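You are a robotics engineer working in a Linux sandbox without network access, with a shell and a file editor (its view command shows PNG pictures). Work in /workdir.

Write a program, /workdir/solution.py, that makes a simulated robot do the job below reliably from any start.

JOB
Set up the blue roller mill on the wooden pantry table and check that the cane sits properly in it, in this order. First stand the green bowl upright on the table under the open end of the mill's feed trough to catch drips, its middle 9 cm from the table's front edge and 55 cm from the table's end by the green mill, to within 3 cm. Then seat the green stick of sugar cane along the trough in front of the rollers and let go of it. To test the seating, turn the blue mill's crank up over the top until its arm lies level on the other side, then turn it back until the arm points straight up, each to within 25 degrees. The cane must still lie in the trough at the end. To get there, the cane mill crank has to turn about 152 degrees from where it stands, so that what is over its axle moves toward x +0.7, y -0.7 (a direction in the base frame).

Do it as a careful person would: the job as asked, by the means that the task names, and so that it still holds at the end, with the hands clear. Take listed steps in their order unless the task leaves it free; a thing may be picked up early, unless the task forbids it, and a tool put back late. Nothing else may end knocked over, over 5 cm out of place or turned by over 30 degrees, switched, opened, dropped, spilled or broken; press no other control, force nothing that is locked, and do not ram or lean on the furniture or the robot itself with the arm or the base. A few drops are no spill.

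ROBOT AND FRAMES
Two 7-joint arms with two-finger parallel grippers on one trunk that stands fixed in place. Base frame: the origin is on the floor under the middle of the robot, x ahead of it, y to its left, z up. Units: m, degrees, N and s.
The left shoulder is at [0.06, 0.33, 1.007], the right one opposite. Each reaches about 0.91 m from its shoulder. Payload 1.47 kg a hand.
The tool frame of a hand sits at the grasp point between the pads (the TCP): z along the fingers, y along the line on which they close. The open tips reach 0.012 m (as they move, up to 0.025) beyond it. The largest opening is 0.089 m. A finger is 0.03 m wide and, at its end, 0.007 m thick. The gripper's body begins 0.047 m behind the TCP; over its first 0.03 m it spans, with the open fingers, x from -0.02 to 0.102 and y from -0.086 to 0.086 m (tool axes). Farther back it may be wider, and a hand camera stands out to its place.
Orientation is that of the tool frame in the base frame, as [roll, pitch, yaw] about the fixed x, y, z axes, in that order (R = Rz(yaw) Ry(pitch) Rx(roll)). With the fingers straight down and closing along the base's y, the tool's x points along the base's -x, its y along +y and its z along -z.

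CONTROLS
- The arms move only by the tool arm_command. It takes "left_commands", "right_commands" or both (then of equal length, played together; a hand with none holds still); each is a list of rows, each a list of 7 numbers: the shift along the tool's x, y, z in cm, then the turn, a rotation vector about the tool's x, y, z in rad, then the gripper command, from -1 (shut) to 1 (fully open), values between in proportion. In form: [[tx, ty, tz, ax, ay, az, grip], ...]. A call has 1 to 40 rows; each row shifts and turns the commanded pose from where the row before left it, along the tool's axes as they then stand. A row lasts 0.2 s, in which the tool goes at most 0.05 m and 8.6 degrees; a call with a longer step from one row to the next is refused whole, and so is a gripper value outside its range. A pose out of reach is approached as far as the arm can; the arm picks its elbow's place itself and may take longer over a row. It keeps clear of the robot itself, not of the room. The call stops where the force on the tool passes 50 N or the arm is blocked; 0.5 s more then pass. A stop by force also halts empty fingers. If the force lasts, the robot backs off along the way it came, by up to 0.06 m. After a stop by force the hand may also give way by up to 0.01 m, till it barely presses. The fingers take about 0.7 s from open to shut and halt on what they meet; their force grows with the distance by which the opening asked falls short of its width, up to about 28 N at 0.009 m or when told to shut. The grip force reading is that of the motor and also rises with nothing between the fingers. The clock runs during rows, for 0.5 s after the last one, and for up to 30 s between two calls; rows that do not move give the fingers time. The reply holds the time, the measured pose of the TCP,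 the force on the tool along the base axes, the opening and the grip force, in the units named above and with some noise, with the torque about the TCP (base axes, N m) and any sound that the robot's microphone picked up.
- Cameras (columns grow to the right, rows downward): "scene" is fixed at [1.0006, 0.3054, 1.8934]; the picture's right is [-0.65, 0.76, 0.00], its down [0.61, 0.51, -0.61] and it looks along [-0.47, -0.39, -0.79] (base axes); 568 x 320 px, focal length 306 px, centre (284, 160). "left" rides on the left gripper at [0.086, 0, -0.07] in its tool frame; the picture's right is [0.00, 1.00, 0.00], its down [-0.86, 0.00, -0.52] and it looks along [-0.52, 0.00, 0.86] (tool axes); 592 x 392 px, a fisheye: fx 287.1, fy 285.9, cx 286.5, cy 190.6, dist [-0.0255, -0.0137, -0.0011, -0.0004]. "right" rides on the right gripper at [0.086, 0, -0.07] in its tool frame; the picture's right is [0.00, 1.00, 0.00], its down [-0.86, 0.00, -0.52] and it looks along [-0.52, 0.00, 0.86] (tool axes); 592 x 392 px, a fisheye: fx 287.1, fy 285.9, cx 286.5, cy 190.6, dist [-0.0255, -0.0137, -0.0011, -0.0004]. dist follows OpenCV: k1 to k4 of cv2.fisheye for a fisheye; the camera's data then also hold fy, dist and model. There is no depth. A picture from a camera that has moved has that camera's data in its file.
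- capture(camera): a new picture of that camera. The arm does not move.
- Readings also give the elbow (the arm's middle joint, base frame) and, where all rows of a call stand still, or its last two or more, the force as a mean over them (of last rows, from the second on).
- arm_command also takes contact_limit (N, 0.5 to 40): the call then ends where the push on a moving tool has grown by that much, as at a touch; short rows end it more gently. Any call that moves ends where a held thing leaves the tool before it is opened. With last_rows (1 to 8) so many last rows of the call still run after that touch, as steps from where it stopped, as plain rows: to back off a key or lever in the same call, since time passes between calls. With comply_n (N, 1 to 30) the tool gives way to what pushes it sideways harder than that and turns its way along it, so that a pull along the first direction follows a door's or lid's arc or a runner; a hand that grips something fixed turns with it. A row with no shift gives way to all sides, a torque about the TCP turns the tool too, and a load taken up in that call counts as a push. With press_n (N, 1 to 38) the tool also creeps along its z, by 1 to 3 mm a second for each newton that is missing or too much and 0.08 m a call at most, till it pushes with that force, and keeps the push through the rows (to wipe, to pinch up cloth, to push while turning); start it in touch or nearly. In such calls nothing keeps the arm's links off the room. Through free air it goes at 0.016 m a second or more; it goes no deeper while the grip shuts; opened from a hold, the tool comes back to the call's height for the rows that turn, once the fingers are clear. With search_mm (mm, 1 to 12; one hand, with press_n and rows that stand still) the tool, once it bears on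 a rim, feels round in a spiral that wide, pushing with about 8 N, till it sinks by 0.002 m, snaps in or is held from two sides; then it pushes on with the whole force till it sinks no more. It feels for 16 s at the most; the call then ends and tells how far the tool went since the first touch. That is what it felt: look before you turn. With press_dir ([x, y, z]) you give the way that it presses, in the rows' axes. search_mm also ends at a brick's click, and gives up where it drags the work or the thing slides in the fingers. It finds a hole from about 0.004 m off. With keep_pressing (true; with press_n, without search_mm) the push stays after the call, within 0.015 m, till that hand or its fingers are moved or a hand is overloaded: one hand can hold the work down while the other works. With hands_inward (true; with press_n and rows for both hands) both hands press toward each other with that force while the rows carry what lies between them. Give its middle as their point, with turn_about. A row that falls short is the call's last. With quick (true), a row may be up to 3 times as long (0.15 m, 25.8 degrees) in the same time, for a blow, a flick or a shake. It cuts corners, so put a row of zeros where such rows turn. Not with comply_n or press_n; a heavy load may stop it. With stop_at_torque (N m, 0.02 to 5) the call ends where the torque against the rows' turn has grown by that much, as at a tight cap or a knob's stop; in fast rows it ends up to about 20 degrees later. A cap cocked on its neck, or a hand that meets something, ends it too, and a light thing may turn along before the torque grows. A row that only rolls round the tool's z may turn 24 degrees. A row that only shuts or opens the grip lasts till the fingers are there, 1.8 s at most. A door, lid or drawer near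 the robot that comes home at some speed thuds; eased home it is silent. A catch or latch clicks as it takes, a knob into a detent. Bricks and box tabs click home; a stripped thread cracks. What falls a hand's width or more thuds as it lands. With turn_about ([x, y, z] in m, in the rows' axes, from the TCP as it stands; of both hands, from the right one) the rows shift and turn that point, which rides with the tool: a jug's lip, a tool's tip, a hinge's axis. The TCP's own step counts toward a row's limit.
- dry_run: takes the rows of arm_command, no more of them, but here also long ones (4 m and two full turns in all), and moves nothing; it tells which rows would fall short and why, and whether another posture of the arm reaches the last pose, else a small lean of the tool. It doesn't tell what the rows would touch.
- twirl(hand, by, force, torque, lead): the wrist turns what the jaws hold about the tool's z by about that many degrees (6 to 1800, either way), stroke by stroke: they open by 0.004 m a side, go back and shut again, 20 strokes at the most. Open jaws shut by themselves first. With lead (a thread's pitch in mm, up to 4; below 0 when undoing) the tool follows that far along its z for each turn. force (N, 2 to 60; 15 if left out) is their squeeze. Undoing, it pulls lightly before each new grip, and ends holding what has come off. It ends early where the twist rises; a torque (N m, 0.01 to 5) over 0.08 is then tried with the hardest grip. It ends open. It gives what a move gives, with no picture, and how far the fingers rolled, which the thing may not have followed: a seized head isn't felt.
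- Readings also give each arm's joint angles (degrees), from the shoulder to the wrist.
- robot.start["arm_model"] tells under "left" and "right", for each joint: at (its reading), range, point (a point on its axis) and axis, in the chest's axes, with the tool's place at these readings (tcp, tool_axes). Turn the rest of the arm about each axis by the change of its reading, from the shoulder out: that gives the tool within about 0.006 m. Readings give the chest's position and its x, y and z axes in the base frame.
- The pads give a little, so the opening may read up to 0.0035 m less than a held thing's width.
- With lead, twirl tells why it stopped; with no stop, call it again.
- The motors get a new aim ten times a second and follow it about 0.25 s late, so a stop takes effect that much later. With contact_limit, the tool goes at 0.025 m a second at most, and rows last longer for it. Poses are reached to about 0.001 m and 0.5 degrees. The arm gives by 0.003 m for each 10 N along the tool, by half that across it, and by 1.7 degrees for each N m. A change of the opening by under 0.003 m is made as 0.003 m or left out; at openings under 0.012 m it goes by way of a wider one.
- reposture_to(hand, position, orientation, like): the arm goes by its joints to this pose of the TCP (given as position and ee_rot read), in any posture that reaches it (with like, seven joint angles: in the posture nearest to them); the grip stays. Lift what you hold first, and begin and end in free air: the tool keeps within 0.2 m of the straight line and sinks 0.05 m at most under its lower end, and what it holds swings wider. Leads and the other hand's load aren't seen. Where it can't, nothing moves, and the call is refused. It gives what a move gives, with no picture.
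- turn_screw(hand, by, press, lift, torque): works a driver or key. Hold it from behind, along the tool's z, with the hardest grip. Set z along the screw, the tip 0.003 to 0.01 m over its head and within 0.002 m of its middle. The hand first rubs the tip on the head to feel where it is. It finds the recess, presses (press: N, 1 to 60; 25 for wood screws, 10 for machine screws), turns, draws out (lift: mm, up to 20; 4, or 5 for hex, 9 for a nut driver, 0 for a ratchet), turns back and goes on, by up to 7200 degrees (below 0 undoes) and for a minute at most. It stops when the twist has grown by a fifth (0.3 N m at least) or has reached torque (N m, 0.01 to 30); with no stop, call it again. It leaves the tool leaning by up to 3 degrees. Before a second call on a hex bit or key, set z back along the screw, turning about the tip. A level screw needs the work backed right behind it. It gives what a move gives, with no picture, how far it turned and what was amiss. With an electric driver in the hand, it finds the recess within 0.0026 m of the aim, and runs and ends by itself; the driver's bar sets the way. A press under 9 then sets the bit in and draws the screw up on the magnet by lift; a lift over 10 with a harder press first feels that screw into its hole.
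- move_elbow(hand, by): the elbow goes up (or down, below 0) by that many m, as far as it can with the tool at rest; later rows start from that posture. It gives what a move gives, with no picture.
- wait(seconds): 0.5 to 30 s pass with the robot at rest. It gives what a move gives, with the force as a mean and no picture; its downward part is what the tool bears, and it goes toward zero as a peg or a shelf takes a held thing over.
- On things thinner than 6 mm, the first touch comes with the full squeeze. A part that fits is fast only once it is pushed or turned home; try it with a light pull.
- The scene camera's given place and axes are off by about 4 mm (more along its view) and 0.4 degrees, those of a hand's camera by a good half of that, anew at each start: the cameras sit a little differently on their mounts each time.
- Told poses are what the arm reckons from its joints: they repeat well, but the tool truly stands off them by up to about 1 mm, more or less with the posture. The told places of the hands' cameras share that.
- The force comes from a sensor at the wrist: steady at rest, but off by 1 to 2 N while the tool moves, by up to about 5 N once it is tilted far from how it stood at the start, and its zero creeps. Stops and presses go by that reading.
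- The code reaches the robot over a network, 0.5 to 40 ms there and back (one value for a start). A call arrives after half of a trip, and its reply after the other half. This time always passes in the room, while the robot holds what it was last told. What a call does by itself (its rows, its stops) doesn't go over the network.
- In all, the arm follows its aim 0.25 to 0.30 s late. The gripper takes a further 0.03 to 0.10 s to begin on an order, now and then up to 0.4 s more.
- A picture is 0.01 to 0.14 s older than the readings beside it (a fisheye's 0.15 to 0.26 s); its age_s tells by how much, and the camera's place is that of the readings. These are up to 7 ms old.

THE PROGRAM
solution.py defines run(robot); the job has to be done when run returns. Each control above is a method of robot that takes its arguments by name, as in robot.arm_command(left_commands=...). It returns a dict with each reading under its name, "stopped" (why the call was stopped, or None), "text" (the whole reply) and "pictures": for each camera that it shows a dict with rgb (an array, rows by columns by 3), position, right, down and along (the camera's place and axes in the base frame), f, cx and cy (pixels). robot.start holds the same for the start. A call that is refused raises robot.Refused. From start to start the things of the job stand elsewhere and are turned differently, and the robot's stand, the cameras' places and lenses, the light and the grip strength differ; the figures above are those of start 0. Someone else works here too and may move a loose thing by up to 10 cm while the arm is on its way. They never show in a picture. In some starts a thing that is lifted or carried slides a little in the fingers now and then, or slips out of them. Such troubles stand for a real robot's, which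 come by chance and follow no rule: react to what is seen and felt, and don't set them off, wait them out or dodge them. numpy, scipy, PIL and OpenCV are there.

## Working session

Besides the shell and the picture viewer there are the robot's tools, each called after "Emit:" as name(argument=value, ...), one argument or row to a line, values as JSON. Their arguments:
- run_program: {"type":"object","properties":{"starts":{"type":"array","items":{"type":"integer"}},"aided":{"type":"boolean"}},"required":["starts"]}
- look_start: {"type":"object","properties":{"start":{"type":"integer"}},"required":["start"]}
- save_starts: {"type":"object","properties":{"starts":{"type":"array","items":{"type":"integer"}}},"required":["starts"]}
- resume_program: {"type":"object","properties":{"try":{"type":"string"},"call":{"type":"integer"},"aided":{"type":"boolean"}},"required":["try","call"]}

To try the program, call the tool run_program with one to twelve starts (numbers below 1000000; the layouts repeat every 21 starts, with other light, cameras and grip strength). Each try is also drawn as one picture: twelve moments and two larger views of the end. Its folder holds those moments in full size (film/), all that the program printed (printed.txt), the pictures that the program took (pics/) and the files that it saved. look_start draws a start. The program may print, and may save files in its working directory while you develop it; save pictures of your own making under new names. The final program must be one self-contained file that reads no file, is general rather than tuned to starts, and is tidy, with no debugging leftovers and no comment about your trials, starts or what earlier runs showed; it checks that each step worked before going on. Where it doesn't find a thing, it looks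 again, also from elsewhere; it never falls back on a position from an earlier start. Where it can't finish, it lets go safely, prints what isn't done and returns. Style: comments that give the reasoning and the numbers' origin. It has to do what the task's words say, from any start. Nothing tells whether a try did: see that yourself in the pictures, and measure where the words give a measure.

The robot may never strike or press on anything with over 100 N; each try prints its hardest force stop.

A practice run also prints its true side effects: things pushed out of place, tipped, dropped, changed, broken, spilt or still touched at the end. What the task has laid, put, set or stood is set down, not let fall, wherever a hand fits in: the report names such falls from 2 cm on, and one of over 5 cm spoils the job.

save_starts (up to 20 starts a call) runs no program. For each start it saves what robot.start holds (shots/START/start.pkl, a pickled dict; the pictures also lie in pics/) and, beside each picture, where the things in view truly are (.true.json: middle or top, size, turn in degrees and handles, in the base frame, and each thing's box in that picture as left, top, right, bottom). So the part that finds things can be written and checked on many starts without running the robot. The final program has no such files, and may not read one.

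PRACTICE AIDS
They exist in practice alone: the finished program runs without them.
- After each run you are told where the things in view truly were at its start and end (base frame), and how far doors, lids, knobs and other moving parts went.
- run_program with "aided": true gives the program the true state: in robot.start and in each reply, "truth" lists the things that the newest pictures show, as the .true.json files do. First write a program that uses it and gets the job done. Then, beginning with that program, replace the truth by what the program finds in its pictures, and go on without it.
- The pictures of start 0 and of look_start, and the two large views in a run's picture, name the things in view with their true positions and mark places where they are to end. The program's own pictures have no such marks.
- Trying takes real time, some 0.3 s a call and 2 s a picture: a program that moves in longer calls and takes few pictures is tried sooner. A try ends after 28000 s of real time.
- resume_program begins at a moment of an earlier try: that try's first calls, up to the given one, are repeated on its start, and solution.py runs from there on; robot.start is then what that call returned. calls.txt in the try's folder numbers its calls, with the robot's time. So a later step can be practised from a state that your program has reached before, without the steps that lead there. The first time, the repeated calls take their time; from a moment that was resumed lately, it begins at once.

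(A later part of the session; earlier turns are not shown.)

```bash
cd /workdir; md5sum solution.py /tmp/sol_v1.py; ls runs | tail -20; ls runs/017_start106; cat runs/017_start106/printed.txt; cut -c1-200 runs/017_start106/calls.txt
```

```text
2683dd92b8d93e5cd0f70eef759eb92f  solution.py
2683dd92b8d93e5cd0f70eef759eb92f  /tmp/sol_v1.py
015_start56
015_start57
015_start59
015_start60
015_start62
016_start22
016_start43
016_start83
017_start100
017_start101
017_start102
017_start103
017_start104
017_start105
017_start106
017_start107
017_start111
017_start112
017_start118
017_start119
calls.txt
film
film.png
pics
printed.txt
solution.py
Done: the bowl stands in its place, the cane lies in the trough, the crank went over and back.
1 0.1 s capture
2 3.9 s reposture_to
3 4.9 s wait
4 5.0 s capture
5 11.0 s reposture_to
6 13.2 s reposture_to
7 15.0 s arm_command
8 16.0 s wait
9 16.0 s capture
10 18.2 s arm_command
11 19.2 s wait
12 19.3 s capture
13 21.2 s arm_command
14 22.2 s wait
15 22.2 s capture
16 25.6 s arm_command
17 28.2 s reposture_to
18 29.8 s reposture_to
19 30.8 s wait
20 30.8 s capture
21 39.4 s reposture_to
22 41.2 s arm_command
23 42.2 s wait
24 42.2 s capture
25 44.4 s arm_command
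26 45.4 s wait
27 45.4 s capture
28 47.4 s arm_command
29 48.4 s wait
30 48.4 s capture
31 51.1 s arm_command
32 52.9 s arm_command
33 54.2 s arm_command
34 56.4 s arm_command
35 58.9 s arm_command
36 60.5 s arm_command
37 61.8 s arm_command
38 62.9 s wait
39 62.9 s capture
40 66.1 s reposture_to
41 67.7 s reposture_to
42 69.5 s arm_command
43 70.5 s wait
44 70.5 s capture
45 72.7 s arm_command
46 73.8 s wait
47 73.8 s capture
48 75.7 s arm_command
49 76.7 s wait
50 76.7 s capture
51 79.4 s arm_command
52 81.2 s arm_command
53 83.9 s arm_command
54 85.0 s wait
55 85.0 s capture
56 89.6 s arm_command
57 90.6 s wait
58 90.7 s capture
59 93.4 s arm_command
60 94.4 s wait
61 94.4 s capture
62 97.2 s arm_command
63 98.8 s arm_command
64 100.3 s arm_command
65 101.3 s wait
66 101.4 s capture
67 107.0 s reposture_to
68 109.1 s reposture_to
69 110.6 s arm_command
70 114.4 s arm_command
71 116.2 s arm_command
72 117.7 s arm_command
73 119.3 s arm_command
74 120.9 s arm_command
75 122.4 s arm_command
76 124.0 s arm_command
77 126.2 s arm_command
78 127.7 s arm_command
79 129.4 s arm_command
80 131.0 s arm_command
81 132.5 s arm_command
82 134.1 s arm_command
83 135.9 s arm_command
84 138.0 s arm_command
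85 139.6 s arm_command
86 141.2 s arm_command
87 142.7 s arm_command
88 144.3 s arm_command
89 145.9 s arm_command
90 147.4 s arm_command
91 150.4 s arm_command
92 152.2 s arm_command
93 153.7 s arm_command
94 155.3 s arm_command
95 156.8 s arm_command
96 158.5 s arm_command
97 160.9 s arm_command
98 161.6 s arm_command
99 163.2 s arm_command
100 164.6 s arm_command
101 165.9 s arm_command
102 167.2 s arm_command
103 168.6 s arm_command
104 170.2 s arm_command
105 171.9 s arm_command
106 173.5 s arm_command
107 174.9 s arm_command
108 176.3 s arm_command
109 177.7 s arm_command
110 179.0 s arm_command
111 180.6 s arm_command
112 182.3 s arm_command
113 183.9 s arm_command
114 185.2 s arm_command
115 186.7 s arm_command
116 188.0 s arm_command
117 189.4 s arm_command
118 190.9 s arm_command
119 192.5 s arm_command
120 193.8 s arm_command
121 196.4 s reposture_to
122 198.3 s reposture_to
123 200.0 s arm_command
124 201.1 s wait
125 201.1 s capture
126 205.5 s reposture_to
127 207.2 s reposture_to
128 208.2 s wait
129 208.3 s capture
```

```bash
cd /workdir; cat runs/017_start107/printed.txt; cut -c1-200 runs/017_start107/calls.txt
```

```text
Done: the bowl stands in its place, the cane lies in the trough, the crank went over and back.
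1 0.0 s capture
2 3.2 s reposture_to
3 4.2 s wait
4 4.3 s capture
5 12.1 s reposture_to
6 13.8 s arm_command
7 14.9 s wait
8 14.9 s capture
9 17.2 s arm_command
10 18.2 s wait
11 18.2 s capture
12 21.7 s arm_command
13 23.9 s reposture_to
14 25.7 s arm_command
15 26.7 s wait
16 26.7 s capture
17 33.0 s reposture_to
18 34.9 s reposture_to
19 36.6 s arm_command
20 37.6 s wait
21 37.6 s capture
22 40.0 s arm_command
23 41.0 s wait
24 41.0 s capture
25 43.0 s arm_command
26 44.0 s wait
27 44.0 s capture
28 46.7 s arm_command
29 48.5 s arm_command
30 50.1 s arm_command
31 52.8 s arm_command
32 55.3 s arm_command
33 56.8 s arm_command
34 58.2 s arm_command
35 59.2 s wait
36 59.2 s capture
37 62.7 s reposture_to
38 63.9 s reposture_to
39 65.4 s arm_command
40 66.4 s wait
41 66.4 s capture
42 68.8 s arm_command
43 69.8 s wait
44 69.8 s capture
45 71.7 s arm_command
46 72.7 s wait
47 72.7 s capture
48 75.3 s arm_command
49 77.1 s arm_command
50 80.6 s arm_command
51 81.6 s wait
52 81.6 s capture
53 85.9 s arm_command
54 86.9 s wait
55 86.9 s capture
56 89.9 s arm_command
57 90.9 s wait
58 90.9 s capture
59 93.8 s arm_command
60 95.3 s arm_command
61 96.6 s arm_command
62 97.7 s wait
63 97.7 s capture
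64 103.4 s reposture_to
65 105.5 s reposture_to
66 107.2 s arm_command
67 111.0 s arm_command
68 112.7 s arm_command
69 114.2 s arm_command
70 115.8 s arm_command
71 117.3 s arm_command
72 118.8 s arm_command
73 120.4 s arm_command
74 122.5 s arm_command
75 124.2 s arm_command
76 125.8 s arm_command
77 127.3 s arm_command
78 128.8 s arm_command
79 130.4 s arm_command
80 131.9 s arm_command
81 134.2 s arm_command
82 136.2 s arm_command
83 137.7 s arm_command
84 139.2 s arm_command
85 140.8 s arm_command
86 142.3 s arm_command
87 144.1 s arm_command
88 147.2 s arm_command
89 149.5 s arm_command
90 151.0 s arm_command
91 152.6 s arm_command
92 154.1 s arm_command
93 155.6 s arm_command
94 157.2 s arm_command
95 157.9 s arm_command
96 159.7 s arm_command
97 161.0 s arm_command
98 162.3 s arm_command
99 163.6 s arm_command
100 165.2 s arm_command
101 166.7 s arm_command
102 168.6 s arm_command
103 170.2 s arm_command
104 171.5 s arm_command
105 172.9 s arm_command
106 174.2 s arm_command
107 175.6 s arm_command
108 177.1 s arm_command
109 179.4 s arm_command
110 181.2 s arm_command
111 182.5 s arm_command
112 183.8 s arm_command
113 185.2 s arm_command
114 186.5 s arm_command
115 188.0 s arm_command
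116 189.6 s arm_command
117 190.8 s arm_command
118 193.9 s reposture_to
119 195.5 s reposture_to
120 197.3 s arm_command
121 198.3 s wait
122 198.3 s capture
123 203.3 s reposture_to
124 204.9 s reposture_to
125 205.9 s wait
126 205.9 s capture
```

```bash
cd /workdir; ls runs/017_start106/pics runs/017_start107/pics | grep png; grep -n "^def \|^class \|    def " solution.py
```

```text
000_left.png
000_right.png
000_scene.png
001_scene.png
004_right.png
011_left.png
014_left.png
018_left.png
024_right.png
029_right.png
033_right.png
036_right.png
048_right.png
054_right.png
058_right.png
061_right.png
068_right.png
072_right.png
075_right.png
081_right.png
152_right.png
156_right.png
000_left.png
000_right.png
000_scene.png
001_scene.png
004_right.png
009_right.png
013_right.png
019_right.png
025_right.png
029_right.png
032_right.png
044_right.png
050_right.png
054_right.png
057_right.png
064_right.png
068_right.png
072_right.png
078_right.png
149_right.png
154_right.png
75:def unit(v):
80:def turn(vector):
84:def heading(angle):
88:def leaning(toward, tilt):
93:def tool_axes(z, x):
100:def between(a, b, count):
108:def shifted(pose, by):
112:def backed(pose, by):
117:def crank_point(angle, y, radius=CRANK_RADIUS):
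121:class Frame:
124:    def __init__(self, x, y, yaw, z=0.0):
130:    def base(self, points):
133:    def local(self, points):
139:class Arm:
144:    def __init__(self, start, name):
154:    def forward(self, q):
165:    def solve(self, position, axes, q, steps):
180:    def balls(self, q, opening):
202:class Space:
205:    def __init__(self, arm, mill, boxes, balls, rng):
211:    def gaps(self, points, radii, boxes):
218:    def clearance(self, q, opening, working=False):
229:    def postures(self, position, axes, now, tries=10):
242:    def choose(self, paths, penalties, now, opening):
273:    def route(self, start, goal, opening):
278:        def free(a, b, gap_a=1.0, gap_b=1.0):
309:def ramp(value, low, high):
314:def hit(origin, rays, boxes, pad=0.0):
325:def box_miss(origin, rays, boxes):
336:def rod_miss(origin, rays, centre, axis, radius, length):
347:def on_plane(origin, rays, point, normal=UP):
353:def gripper_boxes(opening):
363:def balanced(rgb, greys):
372:class View:
375:    def __init__(self, picture, tool=None, opening=None):
422:class Body:
427:    def __init__(self, values):
431:    def miss(self, origin, rays):
434:    def unclear(self, origin, rays):
439:class Trough:
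444:    def __init__(self, values):
448:    def miss(self, origin, rays):
451:    def unclear(self, origin, rays):
459:class Crank:
464:    def __init__(self, values):
470:    def miss(self, origin, rays):
473:    def unclear(self, origin, rays):
478:    def balls(self):
483:class Corner:
488:    def __init__(self, values):
492:    def miss(self, origin, rays):
496:    def unclear(self, origin, rays):
501:class Loose:
504:    def __init__(self, values):
508:    def carried(self, before, after):
514:class Bowl(Loose):
519:    def miss(self, origin, rays, depth=0.0, radius=BOWL_RADIUS):
523:    def unclear(self, origin, rays):
527:    def balls(self):
531:class Cane(Loose):
534:    def miss(self, origin, rays):
537:    def unclear(self, origin, rays):
540:    def balls(self):
544:def samples(view, shape, band, mill):
562:def fit(kinds, view, guess, spread, reach, mill=None, finest=0.0):
581:        def residuals(trial):
591:def match(view, shape, mill=None):
602:def best_match(view, shapes, mill=None):
608:def patches(view, colour, height, least_area):
620:def refit_mill(view, mill, reach=0.015):
626:def find_mill(view):
638:def find_bowl_place(view, mill):
645:def over_table(mill, point):
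650:def find_bowl(view, mill):
657:def find_cane(view, mill):
667:def refit_cane(view, cane):
673:def find_cane_in_trough(view, mill):
682:def find_crank(view, mill):
691:class Failed(Exception):
695:class Hand:
698:    def __init__(self, robot, name):
704:    def read(self, reply):
711:    def look(self):
715:    def command(self, rows, **limits):
719:    def grip(self, opening):
725:    def move(self, poses, step=0.025, **limits):
745:    def assume(self, posture):
786:def camera_pose(eye, target, down):
793:def bowl_grip(toward, tilt, side, bowl):
799:def turned_cane(toward, back, skew, cane):
806:def cane_grip(toward, tilt, back, cane, skew=0.0):
818:def seated_cane(mill, x=CANE_X):
822:def crank_grip(mill, angle, tilt, slant):
828:def crank_strokes(mill, stops, tilts, slant):
847:class Job:
848:    def __init__(self, robot):
859:    def bowl_stands(self, within=0.022):
863:    def cane_in_trough(self):
866:    def cane_seated(self):
870:    def undone(self):
877:    def space(self, hand, without=None):
886:    def cane_passes(self, held, grip, way):
894:    def travel(self, posture):
901:    def begin(self, options, opening, without=None):
921:    def views_from(self, lookouts):
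935:    def first_views(self):
947:    def survey(self):
977:    def measure_crank(self, views):
987:    def check_hold(self, kind):
992:    def close_on(self, kind, pose):
1002:    def take(self, thing, grip, find):
1016:    def carry(self, poses, **limits):
1023:    def corrected(self, put, goal, view):
1036:    def lower(self, put):
1045:    def release(self, opening, way_out):
1050:    def let_go(self):
1063:    def stand_bowl(self):
1093:    def shift_cane(self):
1119:    def seat_cane(self):
1151:        def aligned():
1168:    def push_cane(self):
1186:    def check_seating(self):
1196:    def test_crank(self):
1230:    def advance(self):
1250:def run(robot):
```

View /workdir/runs/017_start106/film.png

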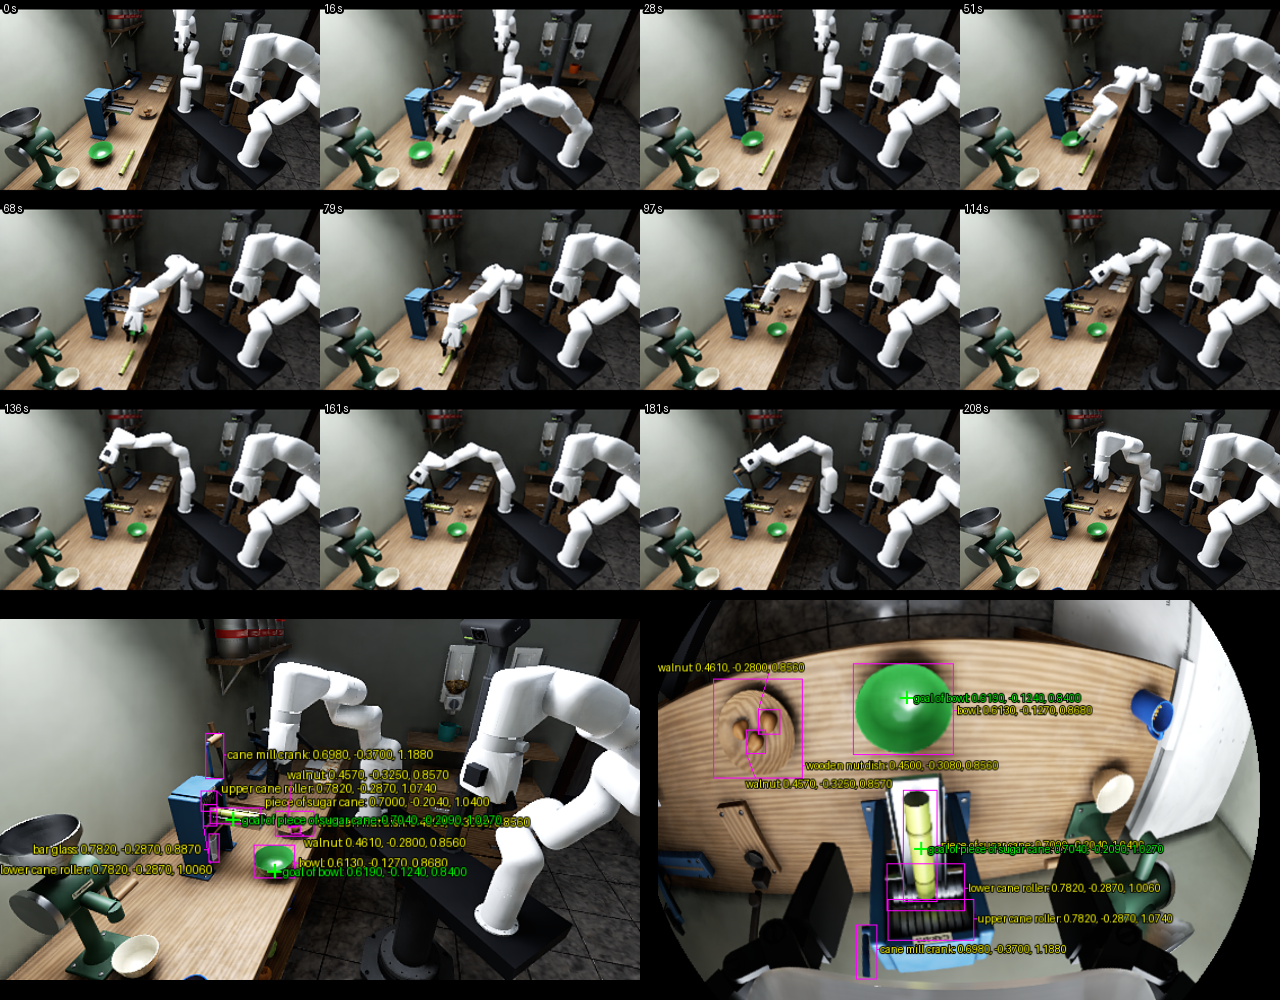

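View /workdir/runs/017_start107/film.png

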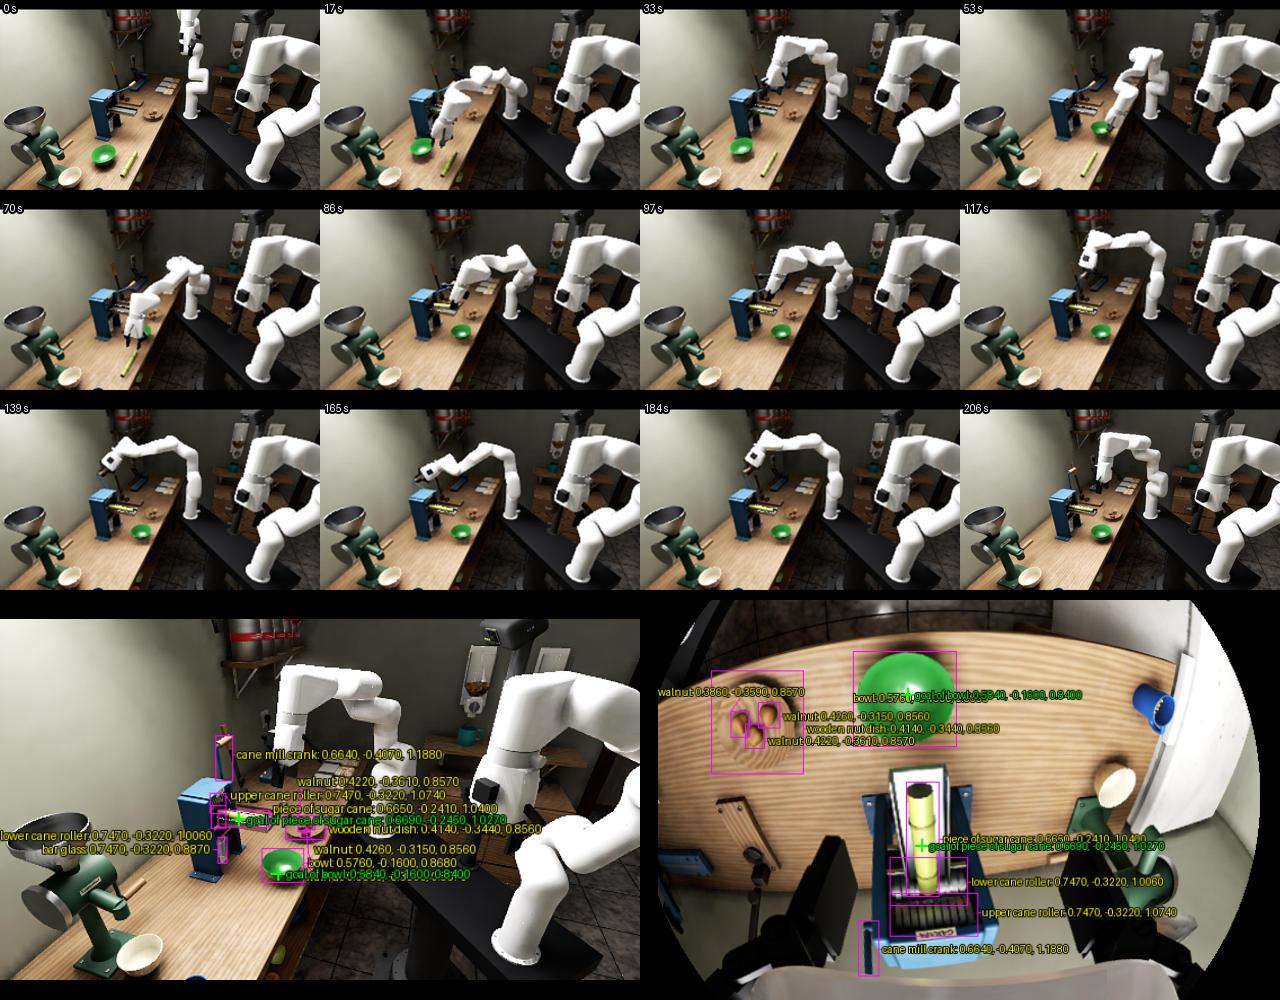

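```bash
cd /workdir; python3 - <<'E'
from PIL import Image, ImageDraw
rows=[("017_start106",["011_left","014_left","018_left","024_right"]),("017_start107",["004_right","009_right","013_right","019_right"])]
W,H=444,294
im=Image.new("RGB",(W*4,H*2))
for r,(d,ns) in enumerate(rows):
    for c,n in enumerate(ns):
        p=Image.open(f"runs/{d}/pics/{n}.png").convert("RGB").resize((W,H))
        ImageDraw.Draw(p).text((4,4),d+" "+n,fill=(255,255,0))
        im.paste(p,(c*W,r*H))
im.save("/tmp/retry_sheet.png")
E
sed -n 1000,1016p solution.py; for d in runs/017_start*; do echo $d $(wc -l < $d/calls.txt) $(cat $d/printed.txt | cut -c1-40); done
```

```text
        return unloaded

    def take(self, thing, grip, find):
        """Close in on a loose thing. It is found anew on the way, as someone may have moved it."""
        for gap in (0.06, 0.04, None):
            seen = find(self.hand.look(), self.mill)
            if seen is None or np.linalg.norm(grip(seen)[0] - grip(thing)[0]) > 0.02:
                raise Failed(f"the {thing.name} isn't where it was")
            thing = seen
            if gap:
                self.trail = [grip(thing)]
                if self.hand.move([backed(grip(thing), gap)], contact_limit=8):
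                    raise Failed(f"the hand met something on its way to the {thing.name}")
        self.close_on(type(thing), grip(thing))
        self.held, self.held_at = thing, self.hand.pose

    def carry(self, poses, **limits):
runs/017_start100 113 Done: the bowl stands in its place, the
runs/017_start101 114 Done: the bowl stands in its place, the
runs/017_start102 113 Done: the bowl stands in its place, the
runs/017_start103 112 Done: the bowl stands in its place, the
runs/017_start104 115 Done: the bowl stands in its place, the
runs/017_start105 113 Done: the bowl stands in its place, the
runs/017_start106 129 Done: the bowl stands in its place, the
runs/017_start107 126 Done: the bowl stands in its place, the
runs/017_start111 114 Done: the bowl stands in its place, the
runs/017_start112 113 Done: the bowl stands in its place, the
runs/017_start118 112 Done: the bowl stands in its place, the
runs/017_start119 111 Done: the bowl stands in its place, the
```

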